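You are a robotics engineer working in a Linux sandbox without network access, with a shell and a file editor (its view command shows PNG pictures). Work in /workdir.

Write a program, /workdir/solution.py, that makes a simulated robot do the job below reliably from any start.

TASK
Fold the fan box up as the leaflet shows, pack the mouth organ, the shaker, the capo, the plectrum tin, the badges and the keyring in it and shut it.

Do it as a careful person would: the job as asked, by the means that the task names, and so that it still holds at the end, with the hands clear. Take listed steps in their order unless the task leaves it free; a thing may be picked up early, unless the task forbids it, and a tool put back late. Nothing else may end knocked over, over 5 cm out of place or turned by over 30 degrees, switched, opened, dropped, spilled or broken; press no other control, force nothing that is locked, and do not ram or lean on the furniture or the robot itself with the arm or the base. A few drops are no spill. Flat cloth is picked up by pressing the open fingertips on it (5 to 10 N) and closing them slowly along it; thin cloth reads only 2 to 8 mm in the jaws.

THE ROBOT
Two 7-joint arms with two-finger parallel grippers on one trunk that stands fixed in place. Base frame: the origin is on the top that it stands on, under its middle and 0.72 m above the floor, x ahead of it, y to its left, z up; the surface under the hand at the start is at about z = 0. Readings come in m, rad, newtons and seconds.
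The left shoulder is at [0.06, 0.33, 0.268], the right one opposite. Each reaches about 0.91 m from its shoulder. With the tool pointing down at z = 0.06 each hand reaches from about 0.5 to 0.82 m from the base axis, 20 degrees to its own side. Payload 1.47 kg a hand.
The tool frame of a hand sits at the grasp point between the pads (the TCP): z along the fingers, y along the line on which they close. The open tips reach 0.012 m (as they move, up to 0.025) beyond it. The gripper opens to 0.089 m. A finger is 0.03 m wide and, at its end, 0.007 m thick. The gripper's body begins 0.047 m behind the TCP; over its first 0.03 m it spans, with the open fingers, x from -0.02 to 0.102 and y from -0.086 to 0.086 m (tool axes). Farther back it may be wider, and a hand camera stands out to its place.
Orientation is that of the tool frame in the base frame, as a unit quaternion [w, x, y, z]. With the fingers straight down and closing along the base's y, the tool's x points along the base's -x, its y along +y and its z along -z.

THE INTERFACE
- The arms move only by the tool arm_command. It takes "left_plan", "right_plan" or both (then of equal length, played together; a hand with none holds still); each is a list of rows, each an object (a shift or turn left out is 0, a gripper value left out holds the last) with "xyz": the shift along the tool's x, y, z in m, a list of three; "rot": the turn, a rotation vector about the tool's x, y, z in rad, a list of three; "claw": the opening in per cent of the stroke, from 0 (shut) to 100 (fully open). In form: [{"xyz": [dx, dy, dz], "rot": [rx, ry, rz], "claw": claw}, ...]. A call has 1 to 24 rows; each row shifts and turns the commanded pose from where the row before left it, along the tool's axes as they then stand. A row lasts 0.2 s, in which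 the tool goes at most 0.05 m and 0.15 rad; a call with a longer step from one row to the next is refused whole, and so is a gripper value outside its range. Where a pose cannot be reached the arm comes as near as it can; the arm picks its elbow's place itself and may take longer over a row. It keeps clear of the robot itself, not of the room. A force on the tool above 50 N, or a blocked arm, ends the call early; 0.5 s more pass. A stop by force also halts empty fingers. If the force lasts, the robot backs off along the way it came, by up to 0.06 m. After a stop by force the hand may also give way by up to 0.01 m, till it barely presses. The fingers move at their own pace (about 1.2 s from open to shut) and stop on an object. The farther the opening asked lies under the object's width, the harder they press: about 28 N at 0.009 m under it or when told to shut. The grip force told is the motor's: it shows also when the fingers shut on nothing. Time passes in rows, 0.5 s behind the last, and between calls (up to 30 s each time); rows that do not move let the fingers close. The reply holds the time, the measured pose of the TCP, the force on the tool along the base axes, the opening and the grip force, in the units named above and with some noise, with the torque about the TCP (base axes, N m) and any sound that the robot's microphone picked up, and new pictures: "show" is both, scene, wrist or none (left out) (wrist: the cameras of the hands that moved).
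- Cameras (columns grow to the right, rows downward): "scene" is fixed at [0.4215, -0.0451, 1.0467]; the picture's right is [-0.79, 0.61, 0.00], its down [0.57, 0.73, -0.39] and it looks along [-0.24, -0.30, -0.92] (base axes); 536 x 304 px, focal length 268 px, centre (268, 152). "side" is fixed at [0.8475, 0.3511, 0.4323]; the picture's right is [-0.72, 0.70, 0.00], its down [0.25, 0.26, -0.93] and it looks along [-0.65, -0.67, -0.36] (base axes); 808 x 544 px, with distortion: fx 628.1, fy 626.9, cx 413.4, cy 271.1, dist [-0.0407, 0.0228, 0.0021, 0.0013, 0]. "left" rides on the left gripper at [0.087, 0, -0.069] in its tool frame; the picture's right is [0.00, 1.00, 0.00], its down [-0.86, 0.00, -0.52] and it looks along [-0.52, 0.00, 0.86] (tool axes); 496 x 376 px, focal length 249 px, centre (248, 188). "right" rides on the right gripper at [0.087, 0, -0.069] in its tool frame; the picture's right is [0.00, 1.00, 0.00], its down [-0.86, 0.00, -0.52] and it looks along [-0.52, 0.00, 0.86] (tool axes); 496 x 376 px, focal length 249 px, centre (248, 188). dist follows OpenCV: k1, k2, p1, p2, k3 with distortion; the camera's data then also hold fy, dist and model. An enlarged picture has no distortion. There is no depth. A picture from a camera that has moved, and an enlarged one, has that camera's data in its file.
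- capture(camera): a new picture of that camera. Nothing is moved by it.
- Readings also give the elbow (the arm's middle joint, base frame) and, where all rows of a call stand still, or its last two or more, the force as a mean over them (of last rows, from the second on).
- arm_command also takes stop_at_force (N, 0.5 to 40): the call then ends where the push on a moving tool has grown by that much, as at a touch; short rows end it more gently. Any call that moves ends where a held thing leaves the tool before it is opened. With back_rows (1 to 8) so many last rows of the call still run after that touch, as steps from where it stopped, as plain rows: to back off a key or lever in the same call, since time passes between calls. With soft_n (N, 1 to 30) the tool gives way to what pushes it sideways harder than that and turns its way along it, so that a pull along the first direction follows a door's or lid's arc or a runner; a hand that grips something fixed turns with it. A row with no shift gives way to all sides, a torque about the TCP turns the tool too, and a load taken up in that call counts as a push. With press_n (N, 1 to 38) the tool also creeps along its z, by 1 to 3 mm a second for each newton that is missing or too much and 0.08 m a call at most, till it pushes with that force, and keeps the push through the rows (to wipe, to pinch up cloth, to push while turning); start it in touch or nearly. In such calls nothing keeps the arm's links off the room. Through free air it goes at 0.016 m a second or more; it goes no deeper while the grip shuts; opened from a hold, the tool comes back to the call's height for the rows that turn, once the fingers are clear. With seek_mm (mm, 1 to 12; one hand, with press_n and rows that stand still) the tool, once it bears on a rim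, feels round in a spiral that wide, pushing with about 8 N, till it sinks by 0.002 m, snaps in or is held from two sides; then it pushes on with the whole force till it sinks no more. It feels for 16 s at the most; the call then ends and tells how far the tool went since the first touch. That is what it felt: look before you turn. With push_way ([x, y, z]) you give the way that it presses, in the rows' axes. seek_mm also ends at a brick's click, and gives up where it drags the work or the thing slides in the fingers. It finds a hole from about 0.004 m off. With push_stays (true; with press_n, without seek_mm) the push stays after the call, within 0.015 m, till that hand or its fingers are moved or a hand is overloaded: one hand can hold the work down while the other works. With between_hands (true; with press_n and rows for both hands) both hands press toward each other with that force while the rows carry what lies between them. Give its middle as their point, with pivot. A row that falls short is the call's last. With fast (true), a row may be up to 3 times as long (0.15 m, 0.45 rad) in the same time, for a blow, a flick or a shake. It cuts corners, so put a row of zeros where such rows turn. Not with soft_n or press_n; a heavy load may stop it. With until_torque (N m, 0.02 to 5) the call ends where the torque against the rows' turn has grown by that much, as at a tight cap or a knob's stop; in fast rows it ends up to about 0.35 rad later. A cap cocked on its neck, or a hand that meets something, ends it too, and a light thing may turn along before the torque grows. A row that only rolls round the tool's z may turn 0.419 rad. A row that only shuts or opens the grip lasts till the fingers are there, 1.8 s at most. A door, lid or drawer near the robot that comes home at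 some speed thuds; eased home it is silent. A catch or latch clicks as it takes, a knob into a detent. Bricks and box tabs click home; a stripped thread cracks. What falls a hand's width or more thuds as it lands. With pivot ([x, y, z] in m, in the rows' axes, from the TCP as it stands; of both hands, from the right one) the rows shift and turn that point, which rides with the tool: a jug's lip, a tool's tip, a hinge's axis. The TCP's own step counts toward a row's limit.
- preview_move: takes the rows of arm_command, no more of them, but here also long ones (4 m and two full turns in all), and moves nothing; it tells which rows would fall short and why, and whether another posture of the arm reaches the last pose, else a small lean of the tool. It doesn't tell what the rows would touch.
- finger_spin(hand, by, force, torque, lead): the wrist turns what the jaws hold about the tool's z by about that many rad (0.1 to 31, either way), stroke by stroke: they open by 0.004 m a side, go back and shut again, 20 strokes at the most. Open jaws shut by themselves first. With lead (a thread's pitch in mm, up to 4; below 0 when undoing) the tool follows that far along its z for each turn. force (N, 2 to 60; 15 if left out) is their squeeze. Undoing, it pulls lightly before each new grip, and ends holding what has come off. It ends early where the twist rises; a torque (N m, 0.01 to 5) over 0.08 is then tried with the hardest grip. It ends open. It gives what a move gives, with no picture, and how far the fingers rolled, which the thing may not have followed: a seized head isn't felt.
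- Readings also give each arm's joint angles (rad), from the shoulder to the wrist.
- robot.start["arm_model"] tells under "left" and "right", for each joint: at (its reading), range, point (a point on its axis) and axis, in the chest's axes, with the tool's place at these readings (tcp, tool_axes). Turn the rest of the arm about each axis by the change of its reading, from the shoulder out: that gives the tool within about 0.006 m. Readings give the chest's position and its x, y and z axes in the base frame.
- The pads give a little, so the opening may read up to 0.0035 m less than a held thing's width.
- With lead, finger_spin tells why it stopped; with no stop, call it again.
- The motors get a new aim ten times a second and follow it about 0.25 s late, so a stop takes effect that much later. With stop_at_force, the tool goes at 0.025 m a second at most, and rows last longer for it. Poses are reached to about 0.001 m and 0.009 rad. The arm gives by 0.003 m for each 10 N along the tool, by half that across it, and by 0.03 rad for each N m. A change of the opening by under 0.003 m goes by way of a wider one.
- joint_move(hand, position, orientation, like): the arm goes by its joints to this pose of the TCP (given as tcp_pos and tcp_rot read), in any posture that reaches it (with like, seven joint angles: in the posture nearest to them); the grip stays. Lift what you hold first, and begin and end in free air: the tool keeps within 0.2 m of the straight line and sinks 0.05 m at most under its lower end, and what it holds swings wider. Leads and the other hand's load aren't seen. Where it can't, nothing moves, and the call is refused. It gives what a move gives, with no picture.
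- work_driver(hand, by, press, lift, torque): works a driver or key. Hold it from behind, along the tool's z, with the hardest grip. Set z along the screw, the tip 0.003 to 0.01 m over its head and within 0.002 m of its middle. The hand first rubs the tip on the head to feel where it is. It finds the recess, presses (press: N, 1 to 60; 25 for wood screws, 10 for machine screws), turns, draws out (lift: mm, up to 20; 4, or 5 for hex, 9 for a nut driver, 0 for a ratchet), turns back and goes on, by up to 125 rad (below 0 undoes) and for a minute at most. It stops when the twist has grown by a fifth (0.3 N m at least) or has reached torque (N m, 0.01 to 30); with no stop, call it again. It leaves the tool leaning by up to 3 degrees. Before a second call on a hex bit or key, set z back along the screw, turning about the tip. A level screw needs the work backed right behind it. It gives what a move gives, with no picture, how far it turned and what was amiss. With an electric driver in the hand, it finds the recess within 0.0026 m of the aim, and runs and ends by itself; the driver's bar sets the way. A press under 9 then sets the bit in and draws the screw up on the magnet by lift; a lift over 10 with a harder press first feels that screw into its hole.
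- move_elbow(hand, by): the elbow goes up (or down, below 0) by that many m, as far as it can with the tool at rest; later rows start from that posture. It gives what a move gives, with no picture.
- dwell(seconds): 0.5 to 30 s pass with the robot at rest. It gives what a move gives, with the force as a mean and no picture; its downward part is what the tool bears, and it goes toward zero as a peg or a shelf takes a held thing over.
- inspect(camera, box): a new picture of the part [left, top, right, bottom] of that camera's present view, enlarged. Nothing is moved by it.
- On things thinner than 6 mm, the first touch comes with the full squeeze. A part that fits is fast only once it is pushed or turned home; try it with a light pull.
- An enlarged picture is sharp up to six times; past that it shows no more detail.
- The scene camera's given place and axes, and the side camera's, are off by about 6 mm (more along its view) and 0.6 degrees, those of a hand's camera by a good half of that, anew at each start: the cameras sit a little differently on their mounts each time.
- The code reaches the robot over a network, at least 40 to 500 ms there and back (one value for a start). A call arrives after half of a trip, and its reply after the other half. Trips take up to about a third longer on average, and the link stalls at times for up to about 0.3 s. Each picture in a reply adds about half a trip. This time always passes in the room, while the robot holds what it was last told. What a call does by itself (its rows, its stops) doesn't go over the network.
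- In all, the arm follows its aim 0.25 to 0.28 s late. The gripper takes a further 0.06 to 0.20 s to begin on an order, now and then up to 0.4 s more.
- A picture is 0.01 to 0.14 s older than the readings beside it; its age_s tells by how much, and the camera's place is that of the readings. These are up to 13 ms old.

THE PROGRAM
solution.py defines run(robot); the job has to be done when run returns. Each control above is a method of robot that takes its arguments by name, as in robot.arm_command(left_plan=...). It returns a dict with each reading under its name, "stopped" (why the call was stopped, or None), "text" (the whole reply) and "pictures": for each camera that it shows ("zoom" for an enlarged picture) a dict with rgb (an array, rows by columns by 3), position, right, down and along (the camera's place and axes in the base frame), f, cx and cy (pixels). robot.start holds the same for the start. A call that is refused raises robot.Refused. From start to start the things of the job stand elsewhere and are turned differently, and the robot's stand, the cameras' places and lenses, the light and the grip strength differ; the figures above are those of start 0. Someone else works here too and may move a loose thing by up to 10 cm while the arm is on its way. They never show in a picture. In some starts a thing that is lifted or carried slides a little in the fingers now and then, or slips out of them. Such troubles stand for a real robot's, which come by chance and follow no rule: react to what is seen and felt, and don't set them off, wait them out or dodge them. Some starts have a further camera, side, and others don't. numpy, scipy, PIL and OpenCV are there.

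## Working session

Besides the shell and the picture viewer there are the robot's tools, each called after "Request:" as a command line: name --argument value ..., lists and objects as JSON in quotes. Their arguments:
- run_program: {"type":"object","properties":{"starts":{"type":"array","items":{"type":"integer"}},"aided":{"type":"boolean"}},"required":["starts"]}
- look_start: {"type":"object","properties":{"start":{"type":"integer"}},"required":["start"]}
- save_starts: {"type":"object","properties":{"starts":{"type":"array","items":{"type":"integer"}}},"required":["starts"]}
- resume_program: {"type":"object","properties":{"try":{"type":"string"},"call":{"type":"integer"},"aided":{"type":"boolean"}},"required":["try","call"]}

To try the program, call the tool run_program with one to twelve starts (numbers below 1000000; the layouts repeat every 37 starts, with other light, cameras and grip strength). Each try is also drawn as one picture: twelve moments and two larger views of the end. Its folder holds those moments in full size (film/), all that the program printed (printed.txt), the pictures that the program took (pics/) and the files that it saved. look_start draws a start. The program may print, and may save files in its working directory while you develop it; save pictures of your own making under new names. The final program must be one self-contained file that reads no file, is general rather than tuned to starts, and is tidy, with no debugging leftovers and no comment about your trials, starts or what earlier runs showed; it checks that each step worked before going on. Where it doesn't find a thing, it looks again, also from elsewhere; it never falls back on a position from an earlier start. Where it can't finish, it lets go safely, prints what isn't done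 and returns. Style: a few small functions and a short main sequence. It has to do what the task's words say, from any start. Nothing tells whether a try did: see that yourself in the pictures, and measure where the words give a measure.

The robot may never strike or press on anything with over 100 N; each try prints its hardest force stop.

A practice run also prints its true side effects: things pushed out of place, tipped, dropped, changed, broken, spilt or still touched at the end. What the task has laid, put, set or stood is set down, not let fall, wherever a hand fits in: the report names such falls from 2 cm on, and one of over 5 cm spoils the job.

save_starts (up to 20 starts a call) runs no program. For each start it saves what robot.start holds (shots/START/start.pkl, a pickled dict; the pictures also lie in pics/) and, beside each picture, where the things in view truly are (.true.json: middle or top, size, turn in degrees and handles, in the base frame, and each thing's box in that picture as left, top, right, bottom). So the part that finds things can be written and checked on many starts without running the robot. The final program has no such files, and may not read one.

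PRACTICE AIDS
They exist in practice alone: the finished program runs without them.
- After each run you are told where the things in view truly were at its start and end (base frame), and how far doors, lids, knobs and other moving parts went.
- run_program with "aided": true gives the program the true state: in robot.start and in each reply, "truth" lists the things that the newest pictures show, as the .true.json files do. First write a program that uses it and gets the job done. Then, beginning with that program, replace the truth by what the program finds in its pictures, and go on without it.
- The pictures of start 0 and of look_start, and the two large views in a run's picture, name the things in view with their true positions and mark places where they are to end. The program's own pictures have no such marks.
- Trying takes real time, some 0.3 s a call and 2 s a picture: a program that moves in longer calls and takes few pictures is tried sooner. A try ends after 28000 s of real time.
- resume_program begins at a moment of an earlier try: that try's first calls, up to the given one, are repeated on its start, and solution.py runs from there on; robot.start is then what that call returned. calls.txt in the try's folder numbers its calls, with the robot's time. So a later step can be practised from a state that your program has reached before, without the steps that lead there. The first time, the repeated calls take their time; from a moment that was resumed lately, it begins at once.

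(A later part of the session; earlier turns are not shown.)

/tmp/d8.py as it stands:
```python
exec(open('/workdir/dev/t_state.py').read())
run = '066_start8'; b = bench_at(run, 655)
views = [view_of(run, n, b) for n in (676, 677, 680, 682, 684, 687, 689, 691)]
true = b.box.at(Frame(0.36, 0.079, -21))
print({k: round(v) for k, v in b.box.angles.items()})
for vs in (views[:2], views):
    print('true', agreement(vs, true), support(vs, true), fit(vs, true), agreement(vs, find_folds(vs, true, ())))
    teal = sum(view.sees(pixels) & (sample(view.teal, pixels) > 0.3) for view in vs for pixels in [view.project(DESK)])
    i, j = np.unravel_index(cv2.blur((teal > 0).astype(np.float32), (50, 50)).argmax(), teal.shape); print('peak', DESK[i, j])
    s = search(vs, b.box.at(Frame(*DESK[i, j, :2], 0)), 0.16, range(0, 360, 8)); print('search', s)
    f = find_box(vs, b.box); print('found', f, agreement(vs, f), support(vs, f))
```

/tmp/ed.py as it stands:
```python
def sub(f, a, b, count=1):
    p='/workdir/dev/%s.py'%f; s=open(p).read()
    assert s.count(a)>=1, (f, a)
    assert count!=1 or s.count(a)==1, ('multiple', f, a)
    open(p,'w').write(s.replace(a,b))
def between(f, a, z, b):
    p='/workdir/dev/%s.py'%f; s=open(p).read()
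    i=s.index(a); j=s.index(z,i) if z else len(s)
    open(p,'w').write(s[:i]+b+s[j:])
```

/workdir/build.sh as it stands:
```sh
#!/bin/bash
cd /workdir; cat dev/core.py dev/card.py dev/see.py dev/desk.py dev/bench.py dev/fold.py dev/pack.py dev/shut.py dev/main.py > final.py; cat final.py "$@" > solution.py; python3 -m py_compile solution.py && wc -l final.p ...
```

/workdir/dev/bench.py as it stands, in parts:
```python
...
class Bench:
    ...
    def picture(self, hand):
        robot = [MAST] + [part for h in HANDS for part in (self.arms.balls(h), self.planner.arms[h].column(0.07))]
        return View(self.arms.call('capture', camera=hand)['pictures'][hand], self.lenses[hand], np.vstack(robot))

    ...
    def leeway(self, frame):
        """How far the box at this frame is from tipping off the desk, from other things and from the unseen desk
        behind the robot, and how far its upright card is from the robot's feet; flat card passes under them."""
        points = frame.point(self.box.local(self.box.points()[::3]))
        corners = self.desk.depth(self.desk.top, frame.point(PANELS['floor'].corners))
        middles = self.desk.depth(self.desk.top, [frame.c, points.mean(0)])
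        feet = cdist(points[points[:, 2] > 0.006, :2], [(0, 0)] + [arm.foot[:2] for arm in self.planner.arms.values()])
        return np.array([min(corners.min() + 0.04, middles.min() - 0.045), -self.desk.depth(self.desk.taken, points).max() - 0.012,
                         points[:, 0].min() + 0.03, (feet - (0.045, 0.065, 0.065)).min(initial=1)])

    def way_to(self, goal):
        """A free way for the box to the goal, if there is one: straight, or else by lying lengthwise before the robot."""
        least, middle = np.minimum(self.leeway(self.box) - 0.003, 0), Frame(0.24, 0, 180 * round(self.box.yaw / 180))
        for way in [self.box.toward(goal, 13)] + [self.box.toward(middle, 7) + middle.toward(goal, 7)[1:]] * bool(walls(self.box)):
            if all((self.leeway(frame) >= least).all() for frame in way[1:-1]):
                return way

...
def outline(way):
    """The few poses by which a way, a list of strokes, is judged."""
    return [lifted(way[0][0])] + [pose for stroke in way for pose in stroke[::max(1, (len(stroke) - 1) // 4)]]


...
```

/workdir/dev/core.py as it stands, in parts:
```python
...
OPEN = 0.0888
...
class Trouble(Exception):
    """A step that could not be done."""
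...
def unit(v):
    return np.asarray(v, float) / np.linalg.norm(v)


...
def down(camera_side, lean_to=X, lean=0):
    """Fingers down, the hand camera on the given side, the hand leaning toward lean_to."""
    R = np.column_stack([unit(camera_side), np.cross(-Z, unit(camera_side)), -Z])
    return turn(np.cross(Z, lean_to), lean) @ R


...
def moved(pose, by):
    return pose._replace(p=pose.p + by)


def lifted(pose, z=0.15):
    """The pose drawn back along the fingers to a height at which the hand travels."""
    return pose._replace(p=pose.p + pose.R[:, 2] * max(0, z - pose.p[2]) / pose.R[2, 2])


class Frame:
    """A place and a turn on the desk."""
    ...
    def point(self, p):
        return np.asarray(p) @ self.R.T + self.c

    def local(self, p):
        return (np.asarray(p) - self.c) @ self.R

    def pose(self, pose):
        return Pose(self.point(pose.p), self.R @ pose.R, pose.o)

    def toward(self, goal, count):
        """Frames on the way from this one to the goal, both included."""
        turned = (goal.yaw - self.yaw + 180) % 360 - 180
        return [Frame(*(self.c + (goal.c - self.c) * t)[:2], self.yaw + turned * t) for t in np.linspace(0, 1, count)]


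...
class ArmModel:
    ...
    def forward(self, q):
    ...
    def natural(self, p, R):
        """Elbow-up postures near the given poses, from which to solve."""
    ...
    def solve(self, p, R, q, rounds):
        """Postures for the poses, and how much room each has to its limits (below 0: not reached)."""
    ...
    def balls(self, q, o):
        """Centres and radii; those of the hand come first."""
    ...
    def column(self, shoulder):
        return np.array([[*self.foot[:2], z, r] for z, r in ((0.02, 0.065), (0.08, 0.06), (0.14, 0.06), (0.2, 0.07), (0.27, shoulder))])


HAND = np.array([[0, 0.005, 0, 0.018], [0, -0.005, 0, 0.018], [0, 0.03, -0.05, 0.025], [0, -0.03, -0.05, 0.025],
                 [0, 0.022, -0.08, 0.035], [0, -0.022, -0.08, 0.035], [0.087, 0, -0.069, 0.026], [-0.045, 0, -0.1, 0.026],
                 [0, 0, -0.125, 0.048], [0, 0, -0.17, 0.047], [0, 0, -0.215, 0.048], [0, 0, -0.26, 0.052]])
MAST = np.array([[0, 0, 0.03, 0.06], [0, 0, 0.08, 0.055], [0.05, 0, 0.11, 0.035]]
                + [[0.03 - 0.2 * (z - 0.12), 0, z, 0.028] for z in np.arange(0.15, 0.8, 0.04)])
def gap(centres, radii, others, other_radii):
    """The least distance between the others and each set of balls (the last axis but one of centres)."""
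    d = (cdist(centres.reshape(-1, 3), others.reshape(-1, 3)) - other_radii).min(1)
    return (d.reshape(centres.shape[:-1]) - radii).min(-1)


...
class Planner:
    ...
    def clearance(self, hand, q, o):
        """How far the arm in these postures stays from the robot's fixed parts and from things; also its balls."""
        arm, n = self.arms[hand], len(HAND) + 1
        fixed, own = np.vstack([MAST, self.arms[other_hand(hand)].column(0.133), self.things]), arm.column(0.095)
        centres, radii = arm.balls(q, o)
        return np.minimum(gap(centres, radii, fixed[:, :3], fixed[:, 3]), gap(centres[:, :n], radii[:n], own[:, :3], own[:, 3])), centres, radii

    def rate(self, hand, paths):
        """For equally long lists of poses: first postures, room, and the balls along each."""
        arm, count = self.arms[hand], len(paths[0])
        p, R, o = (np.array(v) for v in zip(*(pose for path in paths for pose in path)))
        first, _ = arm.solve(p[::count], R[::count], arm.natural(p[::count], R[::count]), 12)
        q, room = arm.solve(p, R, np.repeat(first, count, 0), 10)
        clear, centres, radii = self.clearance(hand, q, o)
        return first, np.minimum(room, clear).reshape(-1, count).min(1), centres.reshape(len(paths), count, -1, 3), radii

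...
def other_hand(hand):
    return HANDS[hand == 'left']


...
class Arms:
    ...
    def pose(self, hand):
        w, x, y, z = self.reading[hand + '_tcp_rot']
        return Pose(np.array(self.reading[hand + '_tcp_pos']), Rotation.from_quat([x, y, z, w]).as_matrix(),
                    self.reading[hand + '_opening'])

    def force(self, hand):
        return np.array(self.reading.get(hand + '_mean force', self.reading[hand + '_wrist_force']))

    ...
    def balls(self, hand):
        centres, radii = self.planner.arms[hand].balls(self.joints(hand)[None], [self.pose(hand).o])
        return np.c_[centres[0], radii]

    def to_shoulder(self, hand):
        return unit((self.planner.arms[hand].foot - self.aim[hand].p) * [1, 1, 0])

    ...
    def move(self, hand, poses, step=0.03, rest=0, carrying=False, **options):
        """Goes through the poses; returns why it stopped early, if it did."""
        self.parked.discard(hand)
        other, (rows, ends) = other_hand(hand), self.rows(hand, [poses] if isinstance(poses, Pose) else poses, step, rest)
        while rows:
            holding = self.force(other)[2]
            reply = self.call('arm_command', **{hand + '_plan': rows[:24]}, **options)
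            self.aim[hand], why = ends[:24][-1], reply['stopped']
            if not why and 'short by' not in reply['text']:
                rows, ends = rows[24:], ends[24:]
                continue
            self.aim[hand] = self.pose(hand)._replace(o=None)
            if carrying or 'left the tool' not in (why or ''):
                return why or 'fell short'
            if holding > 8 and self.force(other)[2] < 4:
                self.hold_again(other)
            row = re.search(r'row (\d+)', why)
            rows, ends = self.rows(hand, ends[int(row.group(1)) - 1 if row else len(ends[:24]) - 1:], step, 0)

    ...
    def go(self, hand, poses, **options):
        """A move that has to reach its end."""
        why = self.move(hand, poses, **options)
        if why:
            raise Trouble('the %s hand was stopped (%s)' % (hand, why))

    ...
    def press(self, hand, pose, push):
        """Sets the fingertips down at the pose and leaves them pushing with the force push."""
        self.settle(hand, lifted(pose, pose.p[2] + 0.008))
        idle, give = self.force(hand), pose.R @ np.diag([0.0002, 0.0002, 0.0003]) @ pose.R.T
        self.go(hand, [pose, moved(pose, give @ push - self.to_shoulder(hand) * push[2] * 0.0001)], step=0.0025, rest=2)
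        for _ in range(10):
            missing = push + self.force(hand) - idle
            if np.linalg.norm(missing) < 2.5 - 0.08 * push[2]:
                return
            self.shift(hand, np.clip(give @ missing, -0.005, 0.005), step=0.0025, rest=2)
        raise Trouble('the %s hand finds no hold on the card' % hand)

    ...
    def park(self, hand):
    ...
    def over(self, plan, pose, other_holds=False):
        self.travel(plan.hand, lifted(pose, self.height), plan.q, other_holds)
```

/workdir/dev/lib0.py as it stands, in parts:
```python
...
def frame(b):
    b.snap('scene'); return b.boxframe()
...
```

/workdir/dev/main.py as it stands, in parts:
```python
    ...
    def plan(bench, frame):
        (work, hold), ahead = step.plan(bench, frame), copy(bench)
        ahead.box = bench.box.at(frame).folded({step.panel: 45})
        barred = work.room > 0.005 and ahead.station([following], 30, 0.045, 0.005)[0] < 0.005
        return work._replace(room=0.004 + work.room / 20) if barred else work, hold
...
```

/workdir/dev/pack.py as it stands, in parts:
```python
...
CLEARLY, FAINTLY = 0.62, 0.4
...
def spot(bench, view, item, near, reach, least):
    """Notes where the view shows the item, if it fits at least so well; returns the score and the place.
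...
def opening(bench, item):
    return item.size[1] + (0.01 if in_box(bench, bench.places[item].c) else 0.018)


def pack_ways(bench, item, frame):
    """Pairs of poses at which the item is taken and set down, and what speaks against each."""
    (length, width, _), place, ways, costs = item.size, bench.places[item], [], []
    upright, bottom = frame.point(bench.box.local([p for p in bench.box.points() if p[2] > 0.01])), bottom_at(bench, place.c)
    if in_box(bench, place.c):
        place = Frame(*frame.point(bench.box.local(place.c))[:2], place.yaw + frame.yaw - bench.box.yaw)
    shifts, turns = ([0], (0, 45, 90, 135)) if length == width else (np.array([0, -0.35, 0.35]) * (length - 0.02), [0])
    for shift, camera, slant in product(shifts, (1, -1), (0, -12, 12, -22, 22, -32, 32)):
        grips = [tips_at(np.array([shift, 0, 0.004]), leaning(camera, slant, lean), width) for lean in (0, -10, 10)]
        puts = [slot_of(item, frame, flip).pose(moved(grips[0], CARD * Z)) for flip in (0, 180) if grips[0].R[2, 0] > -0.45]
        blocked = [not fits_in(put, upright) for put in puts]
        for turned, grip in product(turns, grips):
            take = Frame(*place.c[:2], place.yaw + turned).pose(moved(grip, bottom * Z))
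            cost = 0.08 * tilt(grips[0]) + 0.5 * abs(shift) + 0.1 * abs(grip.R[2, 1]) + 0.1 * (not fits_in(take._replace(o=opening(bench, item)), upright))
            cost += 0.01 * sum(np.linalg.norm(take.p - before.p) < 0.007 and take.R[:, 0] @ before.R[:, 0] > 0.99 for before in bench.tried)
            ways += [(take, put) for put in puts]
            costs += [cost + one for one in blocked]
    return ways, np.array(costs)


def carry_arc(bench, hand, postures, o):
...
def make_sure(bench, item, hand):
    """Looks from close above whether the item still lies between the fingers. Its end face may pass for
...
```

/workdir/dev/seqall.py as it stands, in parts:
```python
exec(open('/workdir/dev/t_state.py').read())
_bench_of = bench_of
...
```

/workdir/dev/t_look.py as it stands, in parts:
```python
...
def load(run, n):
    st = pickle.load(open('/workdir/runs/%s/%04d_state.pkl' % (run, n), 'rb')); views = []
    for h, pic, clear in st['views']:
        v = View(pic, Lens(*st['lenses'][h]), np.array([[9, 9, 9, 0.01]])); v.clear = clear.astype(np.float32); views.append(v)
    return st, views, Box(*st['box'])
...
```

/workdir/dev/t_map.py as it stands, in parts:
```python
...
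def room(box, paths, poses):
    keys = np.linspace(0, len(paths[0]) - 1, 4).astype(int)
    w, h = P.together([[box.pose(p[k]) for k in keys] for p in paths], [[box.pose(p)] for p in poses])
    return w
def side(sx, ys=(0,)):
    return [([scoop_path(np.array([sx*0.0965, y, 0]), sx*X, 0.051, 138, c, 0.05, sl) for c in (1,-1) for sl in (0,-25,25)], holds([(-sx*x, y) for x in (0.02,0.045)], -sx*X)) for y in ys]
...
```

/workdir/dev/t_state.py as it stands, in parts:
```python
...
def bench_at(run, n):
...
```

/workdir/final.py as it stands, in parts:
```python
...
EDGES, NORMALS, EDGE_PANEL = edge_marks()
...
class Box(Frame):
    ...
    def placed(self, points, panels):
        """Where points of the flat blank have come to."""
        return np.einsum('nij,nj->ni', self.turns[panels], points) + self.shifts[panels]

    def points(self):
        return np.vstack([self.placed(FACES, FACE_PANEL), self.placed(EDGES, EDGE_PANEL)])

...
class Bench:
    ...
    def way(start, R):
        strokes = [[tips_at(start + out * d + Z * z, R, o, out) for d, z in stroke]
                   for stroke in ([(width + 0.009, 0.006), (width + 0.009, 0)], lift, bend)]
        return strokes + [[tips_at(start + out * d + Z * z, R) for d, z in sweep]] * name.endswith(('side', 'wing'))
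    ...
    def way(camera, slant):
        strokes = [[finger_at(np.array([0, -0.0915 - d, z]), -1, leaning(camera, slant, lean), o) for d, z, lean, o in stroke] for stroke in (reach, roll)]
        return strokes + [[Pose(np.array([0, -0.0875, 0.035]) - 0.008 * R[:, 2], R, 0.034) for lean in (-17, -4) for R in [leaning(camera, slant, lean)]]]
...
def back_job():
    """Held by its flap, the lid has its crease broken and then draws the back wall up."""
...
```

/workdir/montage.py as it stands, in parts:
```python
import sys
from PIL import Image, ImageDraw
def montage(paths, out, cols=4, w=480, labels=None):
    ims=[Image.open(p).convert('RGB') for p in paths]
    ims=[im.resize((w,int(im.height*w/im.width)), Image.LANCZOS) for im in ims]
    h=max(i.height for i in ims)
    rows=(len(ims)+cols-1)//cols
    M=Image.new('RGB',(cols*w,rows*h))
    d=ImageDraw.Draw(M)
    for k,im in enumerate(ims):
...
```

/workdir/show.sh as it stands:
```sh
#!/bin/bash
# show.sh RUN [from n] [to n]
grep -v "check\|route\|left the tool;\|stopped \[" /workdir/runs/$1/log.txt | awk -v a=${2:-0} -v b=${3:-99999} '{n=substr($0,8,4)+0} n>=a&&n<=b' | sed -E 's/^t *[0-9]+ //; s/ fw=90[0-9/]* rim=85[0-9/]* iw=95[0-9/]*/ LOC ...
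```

```bash
cd /workdir; cat > /tmp/e1.py <<'E'
exec(open('/tmp/ed.py').read())
between('pack', "def make_sure", "    bench.laid.discard(item)", '''def make_sure(bench, item, hand):
    """Corrects the item's place from close above it; only a little along the view, where its end may pass for more of its top."""
    before, along = bench.places[item], unit(bench.arms.aim[hand].R[:, 0] * [1, 1, 0])
    score, place = spot(bench, bench.picture(hand), item, before.c, 0.05, 1)
    if score < FAINTLY or np.linalg.norm(place.c - before.c) > 0.024:
        raise Trouble('the %s has been moved' % item.name)
    off = (place.c - before.c) @ along
    middle = place.c - along * (off - np.clip(off, -0.003, 0.003))
    bench.places[item] = Frame(*middle[:2], before.yaw + (place.yaw - before.yaw + 90) % 180 - 90)


def take_up(bench, item, plan):
    """Grips the item; returns the poses at which it is taken and is to be set down."""
    arms, hand, (take, _), o = bench.arms, plan.hand, pack_ways(bench, item, bench.box)[0][plan.index], opening(bench, item)
    arms.park(other_hand(hand))
    arms.over(plan, take._replace(o=OPEN))
    arms.go(hand, lifted(take)._replace(o=None))
    bench.tried.append(take)
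    make_sure(bench, item, hand)
    take, put = pack_ways(bench, item, bench.box)[0][plan.index]
''')
E
python3 /tmp/e1.py; ./build.sh dev/trace.py; python3 /tmp/d8.py | grep found; ./show.sh 066_start10 690 760 | grep -v "station \['back wall'\]"; grep -E "^n(71[4-9]|72[0-3]) " runs/066_start10/moves.txt | cut -c1-160; ./show.sh 066_start10 780 830 | grep -v "item"; grep -E "^n(50[1-9]|51[0-9]|52[0-3]) " runs/066_start8/moves.txt | cut -c1-160
```

```text
1691 final.py
found (0.361, 0.077, 699) 0.9540983606557377 492.5105291999054
found (0.360, 0.078, 699) 0.8985355648535565 1021.6056700731357
n714 box (0.280, 0.281, 162.1) a0.77 err [ 1.9 -0.3] 0.1 LOCK rbe=85/89 rw=104/101 lbe=84/88 lw=106
n714 STAGE ['flap']
n714 plan r 1 32 room 0.045
n721 TROUBLE the l hand was stopped row 9 the force on the tool passed its limit a
n728 box (0.280, 0.283, 162.3) a0.77 err [0.3 1.1] 0.3 LOCK flap=3 rbe=84/89 rw=104/101 lbe=83/88 lw=106
n728 plan r 4 32 room 0.045
n736 TROUBLE the l hand was stopped row 9 the force on the tool passed its limit a
n743 box (0.281, 0.281, 162.2) a0.79 err [1.7 0.9] 0.2 LOCK flap=3 rbe=84/89 rw=104/101 lbe=83/88 lw=106
n743 plan r 6 54 room 0.023
n715 t1849 joint l l p[0.2804 0.1824 0.1502] F[-0.1  0.1  0. ] o0.0000 | r p[0.2107 0.132  0.2515] F[-0.1  0.5 -0.6] o0.0000
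n717 t1851 arm_c ['l2'] l p[0.2729 0.1615 0.1108] F[ 0.  -1.2  0.2] o0.0000 | r p[0.2107 0.132  0.2515] F[ 0.5 -0.1  0.5] o0.0000
n718 t1856 arm_c ['l3'] l p[0.2589 0.1218 0.0384] F[-0.2 -1.   0. ] o0.0000 | r p[0.2107 0.132  0.2515] F[ 0.5 -0.4  0.2] o0.0000
n720 t1858 arm_c ['l4'] l p[0.2594 0.1211 0.0386] F[0.12 0.11 0.27] o0.0000 | r p[0.2107 0.132  0.2515] F[ 0.2   0.15 -0.07] o0.0000
n721 t1861 arm_c ['l10'] l p[0.2607 0.1173 0.0312] F[-1.   0.1  3. ] o0.0000 | r p[0.2107 0.132  0.2515] F[ 1.2 -0.2 -0.2] o0.0000
n722 t1863 arm_c ['l4'] l p[0.2816 0.1834 0.1517] F[-0.8  0.8 -0.1] o0.0000 | r p[0.2107 0.132  0.2514] F[ 0.3  0.3 -0.9] o0.0000
n723 t1866 joint l l p[0.3303 0.4802 0.3597] F[-0.3 -0.5 -0.6] o0.0000 | r p[0.2107 0.132  0.2515] F[0.4 0.  0.5] o0.0000
n791 box (0.258, -0.040, 182.1) a0.89 err [-0.2 -1.2] 0.1 LOCK flap=47/91 rbe=89 rw=106 lbe=86/88 lw=98
n791 plan r 4 21 room 0.026
n812 r hand out of reach, approached as far as the arm can: row 14 (row 14: the arm would meet the other arm; short by 0.007 m and 0.017 rad)
n812 TROUBLE the r hand was stopped (fell short)
n821 box (0.257, -0.036, 183.0) a0.94 err [-0.5 1.7] -0.0 LOCK bw=17 lid=11/6 flap=37/44 rbe=85 rw=107/101 lbe=84 lw=98/101
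n821 STAGE ['mouth organ']
n824 station ['mouth organ', 'shaker', 'capo'] 0.007 (0.300, 0.080, 183.0)
n824 station ['mouth organ'] 0.025 (0.280, 0.120, 173.0)
n501 t917 arm_c ['l4'] l p[0.4528 0.2444 0.037 ] F[-0.02 -0.16  0.  ] o0.0502 | r p[0.3196 0.1944 0.0241] F[-5.18 -3.45 27.65] o0.0001
n502 t919 arm_c ['l7'] l p[0.4554 0.2439 0.028 ] F[0.38 0.06 0.16] o0.0502 | r p[0.3196 0.1944 0.0241] F[-5.28 -3.78 27.35] o0.0001
n503 t922 arm_c ['l7'] l p[0.4449 0.2425 0.0275] F[8.46 0.85 1.26] o0.0509 | r p[0.3196 0.1945 0.0241] F[-5.38 -3.57 27.28] o0.0001
n504 t923 arm_c ['l4'] l p[0.4441 0.2426 0.0281] F[13.87  1.51 -0.12] o0.0500 | r p[0.3195 0.1939 0.0257] F[-4.52 -3.53 26.9 ] o0.0001
n505 t924 arm_c ['l3'] l p[0.4373 0.2408 0.0279] F[4.6 1.3 1.3] o0.0516 | r p[0.3188 0.1952 0.0257] F[-1.7  0.2  4. ] o0.0001
n506 t925 arm_c ['l4'] l p[0.4333 0.2406 0.0288] F[6.01 1.45 2.38] o0.0513 | r p[0.3187 0.1949 0.0256] F[-1.63 -0.36  4.39] o0.0001
n507 t927 arm_c ['l4'] l p[0.4289 0.2397 0.029 ] F[6.2  2.28 3.81] o0.0513 | r p[0.3186 0.1948 0.0256] F[-2.32 -0.77  4.14] o0.0001
n508 t928 arm_c ['l1'] l p[0.4241 0.2384 0.0339] F[ 3.4 -0.2 -2.6] o0.0506 | r p[0.319  0.195  0.0256] F[-1.9 -0.2  4.6] o0.0001
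n509 t929 arm_c ['l5'] l p[0.4544 0.2447 0.0356] F[0.39 0.11 0.06] o0.0502 | r p[0.319  0.1949 0.0256] F[-1.83  0.51  4.34] o0.0001
n510 t931 arm_c ['l6'] l p[0.454  0.2436 0.0281] F[ 0.07 -0.16 -0.18] o0.0502 | r p[0.3191 0.1949 0.0256] F[-1.76  0.09  4.23] o0.0001
n511 t933 arm_c ['l7'] l p[0.4388 0.2408 0.0259] F[ 1.64 -0.44  2.25] o0.0506 | r p[0.3191 0.1949 0.0256] F[-1.69  0.02  4.74] o0.0001
n512 t934 arm_c ['l4'] l p[0.438  0.2405 0.0256] F[11.    0.49 -3.17] o0.0522 | r p[0.3191 0.1949 0.0256] F[-1.62  0.11  4.36] o0.0001
n513 t936 arm_c ['l4'] l p[0.4367 0.2402 0.0252] F[19.93  1.24 -9.01] o0.0541 | r p[0.3191 0.1949 0.0256] F[-1.78  0.28  4.38] o0.0001
n514 t938 arm_c ['l7'] l p[0.4217 0.2371 0.0476] F[-0.04  0.14 -0.02] o0.0504 | r p[0.3191 0.1949 0.0256] F[-2.03  0.03  4.1 ] o0.0001
n515 t940 arm_c ['l3'] l p[0.4584 0.2458 0.0557] F[-0.6  0.2  0.1] o0.0504 | r p[0.3191 0.1949 0.0256] F[-1.7  0.6  4.4] o0.0001
n516 t941 arm_c ['l4'] l p[0.4537 0.2449 0.0355] F[ 0.05  0.   -0.18] o0.0504 | r p[0.3191 0.1949 0.0256] F[-1.64 -0.13  4.24] o0.0001
n517 t943 arm_c ['l6'] l p[0.4549 0.2434 0.029 ] F[ 0.11 -0.25 -0.02] o0.0504 | r p[0.3191 0.1949 0.0256] F[-1.59 -0.01  4.72] o0.0001
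n518 t945 arm_c ['l7'] l p[0.4382 0.2391 0.0269] F[1.   0.3  1.82] o0.0504 | r p[0.3192 0.1949 0.0256] F[-1.41  0.4   4.64] o0.0001
n519 t946 arm_c ['l4'] l p[0.4376 0.2387 0.0264] F[ 9.39  1.26 -2.2 ] o0.0519 | r p[0.3192 0.1949 0.0256] F[-1.36  0.16  4.31] o0.0001
n520 t948 arm_c ['l4'] l p[0.4366 0.2386 0.0262] F[17.02  0.57 -7.25] o0.0531 | r p[0.3192 0.1949 0.0256] F[-1.37  0.16  4.56] o0.0001
n521 t949 arm_c ['l3'] l p[0.4363 0.2384 0.026 ] F[ 22.75   0.96 -10.58] o0.0537 | r p[0.3192 0.1949 0.0256] F[-1.37  0.25  4.19] o0.0001
n522 t950 arm_c ['l7'] l p[0.436  0.2375 0.0281] F[-2.1 -0.8  5.1] o0.0499 | r p[0.3193 0.1949 0.0261] F[-0.1 -0.1  2.3] o0.0001
n523 t951 arm_c ['l4'] l p[0.4338 0.2967 0.1477] F[-1.  -0.6 -0.4] o0.0500 | r p[0.3193 0.1949 0.0261] F[0.6 0.4 1.3] o0.0001
```

```bash
cd /workdir; grep -E "n50[3-5] " runs/066_start8/log.txt | cut -c1-200; cat > solution.py <<'E'
def run(robot):
    s = robot.start
    for k in ('left_tcp_pos', 'left_joint angles', 'left_elbow', 'right_elbow'): print(k, s[k])
    print(s['text'][:300])
    for c in ('scene', 'side'):
        try: robot.capture(camera=c)
        except Exception as e: print(e)
E
sed -n '578,582p' runs/066_start7/calls.txt
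```

```text
t 923 n504       stopped ['left_plan'] stopped in row 4 (left hand): the held thing left the tool; the commanded pose is now the measured one
578 1122.8 s arm_command
579 1128.2 s arm_command
580 1131.3 s arm_command
581 1133.3 s arm_command
582 1135.2 s arm_command
```

Request:
resume_program --try "066_start7" --call 580 --aided true

```text
start 7: the program ran to its end; ended at 1131 s after 2 calls; force stops 0; side effects: fan box is still touched; fan box flap is still touched; fb leaflet is still touched; picture: runs/067_start7/film.png
truly, at the start (base frame, m): fan box middle [0.294, 0.227, 0.002], turned 34.0 degrees; mouth organ middle [0.414, -0.222, 0.019], turned 73.0 degrees; fan box inside top [0.293, 0.228, 0.003], turned 34.0 degrees; shaker middle [0.263, -0.171, 0.018], turned 74.0 degrees; capo middle [0.338, -0.197, 0.017], turned 69.0 degrees; plectrum tin middle [0.45, -0.118, 0.016], turned 68.0 degrees; badges middle [0.298, -0.067, 0.017], turned 71.0 degrees; keyring middle [0.374, -0.092, 0.018], turned 75.0 degrees; gift board middle [0.353, -0.154, 0.004], turned 71.0 degrees; fan box front wall middle [0.359, 0.13, 0.002], turned to -0.0 degrees (shut 90.0, open 0.0); fan box wall top middle [0.375, 0.106, 0.002], turned to -0.0 degrees (shut 90.0, open 0.0); fan box inner wall middle [0.391, 0.082, 0.002], turned to 0.0 degrees (shut 90.0, open 0.0); fan box right front ear middle [0.461, 0.197, 0.002], turned to -0.0 degrees (shut 90.0, open 0.0); fan box left front ear middle [0.258, 0.061, 0.002], turned to -0.0 degrees (shut 90.0, open 0.0); fan box right side middle [0.395, 0.295, 0.002], turned to 0.0 degrees (shut 90.0, open 0.0); fan box left side middle [0.193, 0.159, 0.002], turned to 0.0 degrees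 (shut 90.0, open 0.0)
truly, at the end (base frame, m): fan box middle [0.191, 0.115, 0.002], turned -62.0 degrees; mouth organ middle [0.413, -0.224, 0.019], turned 74.0 degrees; fan box inside top [0.193, 0.116, 0.003], turned -62.0 degrees; shaker middle [0.261, -0.176, 0.018], turned 75.0 degrees; capo middle [0.337, -0.2, 0.017], turned 70.0 degrees; plectrum tin middle [0.446, -0.12, 0.016], turned 69.0 degrees; badges middle [0.294, -0.071, 0.017], turned 72.0 degrees; keyring middle [0.37, -0.095, 0.018], turned 76.0 degrees; fan box lid flap middle [0.302, 0.172, 0.236], turned to 33.5 degrees (shut 90.0, open 0.0); fan box inner wall middle [0.116, 0.076, 0.028], turned to 97.9 degrees (shut 90.0, open 0.0); fan box right side middle [0.236, 0.029, 0.027], turned to 89.9 degrees (shut 90.0, open 0.0); fan box wall top middle [0.113, 0.074, 0.053], turned to 81.2 degrees (shut 90.0, open 0.0); fan box front wall middle [0.11, 0.072, 0.027], turned to 89.5 degrees (shut 90.0, open 0.0); fan box right front ear middle [0.144, 0.014, 0.027], turned to 89.6 degrees (shut 90.0, open 0.0); fan box left side middle [0.147, 0.2, 0.027], turned to 89.9 degrees (shut 90.0, open 0.0); fan box back wall middle [0.285, 0.163, 0.023], turned to 58.5 degrees (shut 90.0, open 0.0)
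truly, parts that move: fan box front wall turns from 90 (shut) to 0 (open) degrees: -0 at the start, -0 to 90.6 on the way, 89.5 at the end; fan box wall top turns from 90 (shut) to 0 (open) degrees: -0 at the start, -0 to 98.3 on the way, 81.2 at the end; fan box inner wall turns from 90 (shut) to 0 (open) degrees: 0 at the start, 0 to 108.3 on the way, 97.9 at the end; fan box right front ear turns from 90 (shut) to 0 (open) degrees: -0 at the start, -78.8 to 162 on the way, 89.6 at the end; fan box left front ear turns from 90 (shut) to 0 (open) degrees: -0 at the start, -78.8 to 163.7 on the way, 89.6 at the end; fan box right side turns from 90 (shut) to 0 (open) degrees: 0 at the start, 0 to 161.2 on the way, 89.9 at the end; fan box left side turns from 90 (shut) to 0 (open) degrees: 0 at the start, 0 to 161.3 on the way, 89.9 at the end; fan box right lid wing turns from 90 (shut) to 0 (open) degrees: 0 at the start, 0 to 172 on the way, 100.7 at the end
left_tcp_pos [0.2931, 0.1651, 0.2548]
left_joint angles [0.222, -1.349, 0.579, 2.955, 0.459, 0.923, 2.323]
left_elbow [-0.2177, 0.3604, 0.3752]
right_elbow [0.1082, -0.1998, 0.5311]
time: 1131.0
left_tcp_pos: [0.2931, 0.1651, 0.2548]
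left_tcp_rot: [0.265, 0.532, 0.795, 0.119]
left_wrist_force: [-0.1, 0.3, -0.2]
left_ft_torque: [-0.1, -0.22, -0.15]
left_opening: 0.0029
left_finger_force: 24.6
left_joint angles: [0.222, -1.349, 0.579, 2.955, 0.459, 0.923, 2.323]
left_elbow: [-0.2
```

```bash
cd /workdir; ls runs/067_start7/pics | tail -4; python3 - <<'E'
import pickle, glob
for f in sorted(glob.glob('/workdir/runs/066_start7/*_state.pkl'))[-12:]:
    t = pickle.load(open(f, 'rb'))['truth']; print(f[-14:-10], [(k, t[k]['centre'], t[k]['yaw'], t[k]['n']) for k in ('badges', 'shaker')])
print([k for k in t if 'fan box' not in k]); print(t.get('box leaflet'))
import json
for n in range(20):
    for f in glob.glob('/workdir/shots/%d/pics/*side.true.json' % n)+glob.glob('/workdir/shots/%d/pics/*scene.true.json' % n):
        j = json.load(open(f)); j = j if isinstance(j, list) else j.get('things', j)
        l = [(x['centre'], x.get('size'), x['yaw']) for x in j if 'leaflet' in x['name']]
        if l: print(n, l); break
E
python3 montage.py /tmp/m.png 3 440 $(ls shots/{7,0,9,4,1,18}/pics/*side.png 2>/dev/null) $(ls runs/067_start7/pics/*.png | tail -2)
```

```text
638_scene.json
638_scene.png
639_side.json
639_side.png
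0496 [('badges', [0.298, -0.067, 0.017], 71.0, 496), ('shaker', [0.263, -0.171, 0.018], 74.0, 496)]
0511 [('badges', [0.298, -0.067, 0.017], 71.0, 511), ('shaker', [0.263, -0.171, 0.018], 74.0, 511)]
0526 [('badges', [0.25, -0.132, 0.017], 87.0, 526), ('shaker', [0.244, -0.242, 0.018], 91.0, 526)]
0559 [('badges', [0.25, -0.132, 0.017], 87.0, 559), ('shaker', [0.244, -0.242, 0.018], 91.0, 559)]
0590 [('badges', [0.25, -0.132, 0.017], 87.0, 590), ('shaker', [0.244, -0.242, 0.018], 91.0, 590)]
0614 [('badges', [0.25, -0.132, 0.017], 87.0, 614), ('shaker', [0.244, -0.242, 0.018], 91.0, 614)]
0638 [('badges', [0.25, -0.132, 0.017], 87.0, 638), ('shaker', [0.244, -0.242, 0.018], 91.0, 638)]
0667 [('badges', [0.25, -0.132, 0.017], 87.0, 667), ('shaker', [0.244, -0.242, 0.018], 91.0, 667)]
0693 [('badges', [0.25, -0.132, 0.017], 87.0, 693), ('shaker', [0.244, -0.242, 0.018], 91.0, 693)]
0722 [('badges', [0.25, -0.132, 0.017], 87.0, 722), ('shaker', [0.244, -0.242, 0.018], 91.0, 722)]
0747 [('badges', [0.25, -0.132, 0.017], 87.0, 747), ('shaker', [0.244, -0.242, 0.018], 91.0, 747)]
0771 [('badges', [0.25, -0.132, 0.017], 87.0, 771), ('shaker', [0.244, -0.242, 0.018], 91.0, 771)]
['mouth organ', 'shaker', 'capo', 'plectrum tin', 'badges', 'keyring', 'gift board', 'lead tester power switch', 'lead tester test button']
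None
4 [([0.56, 0.038, 0.133], [0.42, 0.193, 0.265], -81.0)]
10 [([0.504, -0.025, 0.133], [0.42, 0.193, 0.265], -90.0)]
15 [([0.603, 0.017, 0.133], [0.42, 0.193, 0.265], -89.0)]
19 [([0.573, 0.023, 0.133], [0.42, 0.193, 0.265], -104.0)]
```

View /tmp/m.png

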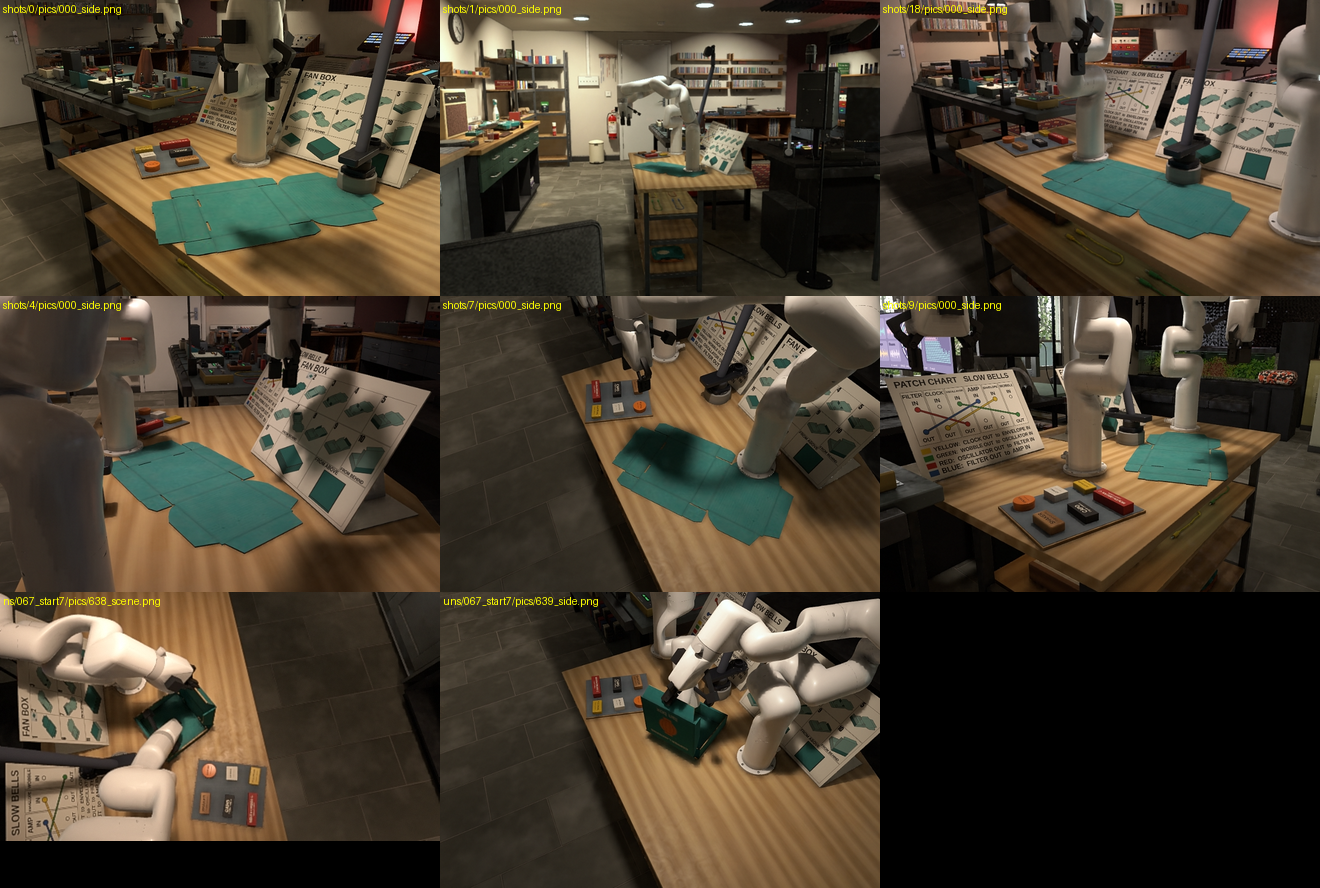

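```bash
cd /workdir; cat > /tmp/e1.py <<'E'
exec(open('/tmp/ed.py').read())
between('core', '        """How far the arm in these postures stays', "    def rate(self", '''        """How far the arm in these postures stays from the robot's fixed parts, from things and from what may
        stand on the desk behind the robot; also its balls."""
        arm, n = self.arms[hand], len(HAND) + 1
        fixed, own = np.vstack([MAST, self.arms[other_hand(hand)].column(0.133), self.things]), arm.column(0.095)
        centres, radii = arm.balls(q, o)
        behind = (np.linalg.norm((centres[..., ::2] - (-0.12, 0.27)).clip(0), axis=2) - radii).min(1)
        gaps = gap(centres, radii, fixed[:, :3], fixed[:, 3]), gap(centres[:, :n], radii[:n], own[:, :3], own[:, 3]), behind
        return np.min(gaps, 0), centres, radii

''')
sub('core', "if holding > 8 and self.force(other)[2] < 4:", "if holding > 8 and reply[other + '_wrist_force'][2] < holding / 3 + 2:")
sub('core', "self.go(hand, [pose, moved(pose, give @ push - self.to_shoulder(hand) * push[2] * 0.0001)], step=0.0025, rest=2)",
    "self.go(hand, [pose, moved(pose, 0.7 * give @ push - self.to_shoulder(hand) * push[2] * 0.0001)], step=0.0025, rest=2)")
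sub('bench', "points = frame.point(self.box.local(self.box.points()[::3]))", "points = frame.point(self.box.local(self.box.placed(EDGES, EDGE_PANEL)))")
sub('bench', "[self.box.toward(goal, 13)] + [self.box.toward(middle, 7) + middle.toward(goal, 7)[1:]]", "[self.box.toward(goal, 33)] + [self.box.toward(middle, 21) + middle.toward(goal, 21)[1:]]")
sub('bench', """                return way

""", """                return way[::4]

""")
E
python3 /tmp/e1.py; ./build.sh dev/trace.py; cat > /tmp/d7.py <<'E'
exec(open('/workdir/dev/t_state.py').read())
b = bench_at('066_start7', 559); job = back_job()
path = [b.box.pose(p) for p in outline(job.ways[4])]
arm = b.planner.arms['left']; p, R, o = (np.array(v) for v in zip(*path))
first, _ = arm.solve(p[:1], R[:1], arm.natural(p[:1], R[:1]), 12); q, room = arm.solve(p, R, np.repeat(first, len(p), 0), 10)
print(q.round(2), room.round(3), b.planner.clearance('left', q, o)[0].round(3), arm.forward(q)[2][:, 3].round(2), arm.low, arm.high)
print(b.plan(job, b.box)[0])
b = bench_at('066_start7', 511); t0 = time.time()
print(np.array([b.leeway(f) for f in b.box.toward(Frame(0.2, 0.12, -62.3), 33)]).min(0), (time.time() - t0) / 33)
b = bench_at('066_start7', 496)
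print(np.array([b.leeway(f) for f in b.box.toward(Frame(0.34, 0.12, 24.5), 33)]).min(0), b.leeway(b.box))
E
python3 /tmp/d7.py; grep -E "^n(50[0-8]) " runs/066_start7/moves.txt | cut -c1-170
```

```text
1694 final.py
[[-0.09 -0.18  0.05  2.53  0.51  0.71  1.63]
 [-0.01  0.16  0.12  2.51  0.79  0.38  1.43]
 [ 0.    0.14  0.13  2.54  0.82  0.37  1.42]
 [ 0.03 -0.2   0.17  2.7   0.63  0.38  1.66]
 [ 0.01 -0.52  0.25  2.79  0.51  0.52  1.85]
 [ 0.05 -0.92  0.36  2.87  0.47  0.73  2.05]
 [ 0.23 -1.45  0.66  2.96  0.51  0.97  2.33]
 [ 0.46 -1.75  1.04  2.92  0.58  1.19  2.59]] [0.092 0.044 0.041 0.047 0.066 0.049 0.031 0.039] [ 0.124  0.151  0.149  0.104  0.077  0.052 -0.031 -0.085] [[ 0.06  0.33  0.57]
 [ 0.16  0.32  0.55]
 [ 0.15  0.32  0.55]
 [ 0.05  0.32  0.57]
 [-0.04  0.32  0.55]
 [-0.14  0.32  0.48]
 [-0.23  0.36  0.34]
 [-0.22  0.42  0.24]] [-3.05433 -2.02458 -3.05433 -0.05236 -3.05433 -1.65806 -3.05433] [3.05433 2.05949 3.05433 3.15905 3.05433 3.10669 3.05433]
Plan(hand='left', index=np.int64(2), q=array([ 0.37874294,  0.2224958 , -0.04334868,  1.97925068, -0.244267  ,
        1.20788845, -0.64128975]), room=np.float64(0.01736110694172916))
[ 0.06       -0.017       0.10412923 -0.00494722] 0.0005642573038736979
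[ 0.02        0.002       0.09679873 -0.0064134 ] [0.02       0.0039845  0.09679873 0.08028426]
n501 t977 arm_c ['l2'] l p[0.4561 0.1598 0.1094] F[ 0.4 -0.6  0.6] o0.0499 | r p[ 0.3304 -0.4799  0.3593] F[ 0.1  0.1 -0.4] o0.0000
n502 t980 arm_c ['l2'] l p[0.4555 0.1589 0.0516] F[ 0.5 -0.8 -0.1] o0.0499 | r p[ 0.3305 -0.4799  0.3592] F[ 0.3  0.5 -0.6] o0.0000
n504 t982 arm_c ['l1'] l p[0.4555 0.1591 0.0516] F[-0.14  0.12  0.11] o0.0026 | r p[ 0.3305 -0.4799  0.3592] F[ 0.01 -0.11  0.16] o0.0000
n505 t985 arm_c ['l12'] l p[0.4335 0.1583 0.0554] F[ 8.1 -6.   0.7] o0.0093 | r p[ 0.3305 -0.4799  0.3592] F[-0.5  0.5 -0.6] o0.0000
n506 t988 arm_c ['l1'] l p[0.4341 0.157  0.0558] F[ 0.4  -0.71  0.26] o0.0503 | r p[ 0.3304 -0.4799  0.3592] F[-0.17 -0.18 -0.04] o0.0000
n507 t990 arm_c ['l3'] l p[0.4253 0.1621 0.1506] F[ 0.3 -0.6 -0.2] o0.0503 | r p[ 0.3304 -0.4799  0.3593] F[ 0.2 -0.4 -0.2] o0.0000
n508 t992 joint l l p[0.3241 0.2678 0.2626] F[ 0.  -0.7  0.8] o0.0503 | r p[ 0.3305 -0.4798  0.3592] F[0.2 0.7 0.4] o0.0000
```

```bash
cd /workdir && ls && ls keep && wc -l dev/*.py | tail -30 && cat build.sh
```

```text
__pycache__
build.sh
dev
final.py
keep
last.sh
mk.sh
montage.py
pics
pk.sh
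runs
shots
show.sh
solution.py
sq.sh
start0
tab.py
tab2.py
056
057
061
063
065
066
core.py
core_055.py
fold.py
fold_055.py
pack.py
pack_055.py
shut.py
shut_055.py
    20 dev/e6.py
    23 dev/e7.py
    12 dev/e8.py
    12 dev/e9.py
   280 dev/fold.py
   215 dev/lib0.py
    99 dev/main.py
    40 dev/mkresume.py
   189 dev/pack.py
    18 dev/peek.py
   149 dev/see.py
    13 dev/seqall.py
    58 dev/shut.py
    14 dev/t_feas.py
    13 dev/t_guard.py
    26 dev/t_item.py
    25 dev/t_look.py
    30 dev/t_map.py
    13 dev/t_map2.py
    10 dev/t_out.py
    13 dev/t_out2.py
     7 dev/t_p2.py
    23 dev/t_reach.py
    18 dev/t_rect.py
    35 dev/t_see.py
    39 dev/t_seq.py
    20 dev/t_set.py
    36 dev/t_state.py
    77 dev/trace.py
  2986 total
#!/bin/bash
cd /workdir; cat dev/core.py dev/card.py dev/see.py dev/desk.py dev/bench.py dev/fold.py dev/pack.py dev/shut.py dev/main.py > final.py; cat final.py "$@" > solution.py; python3 -m py_compile solution.py && wc -l final.py
```

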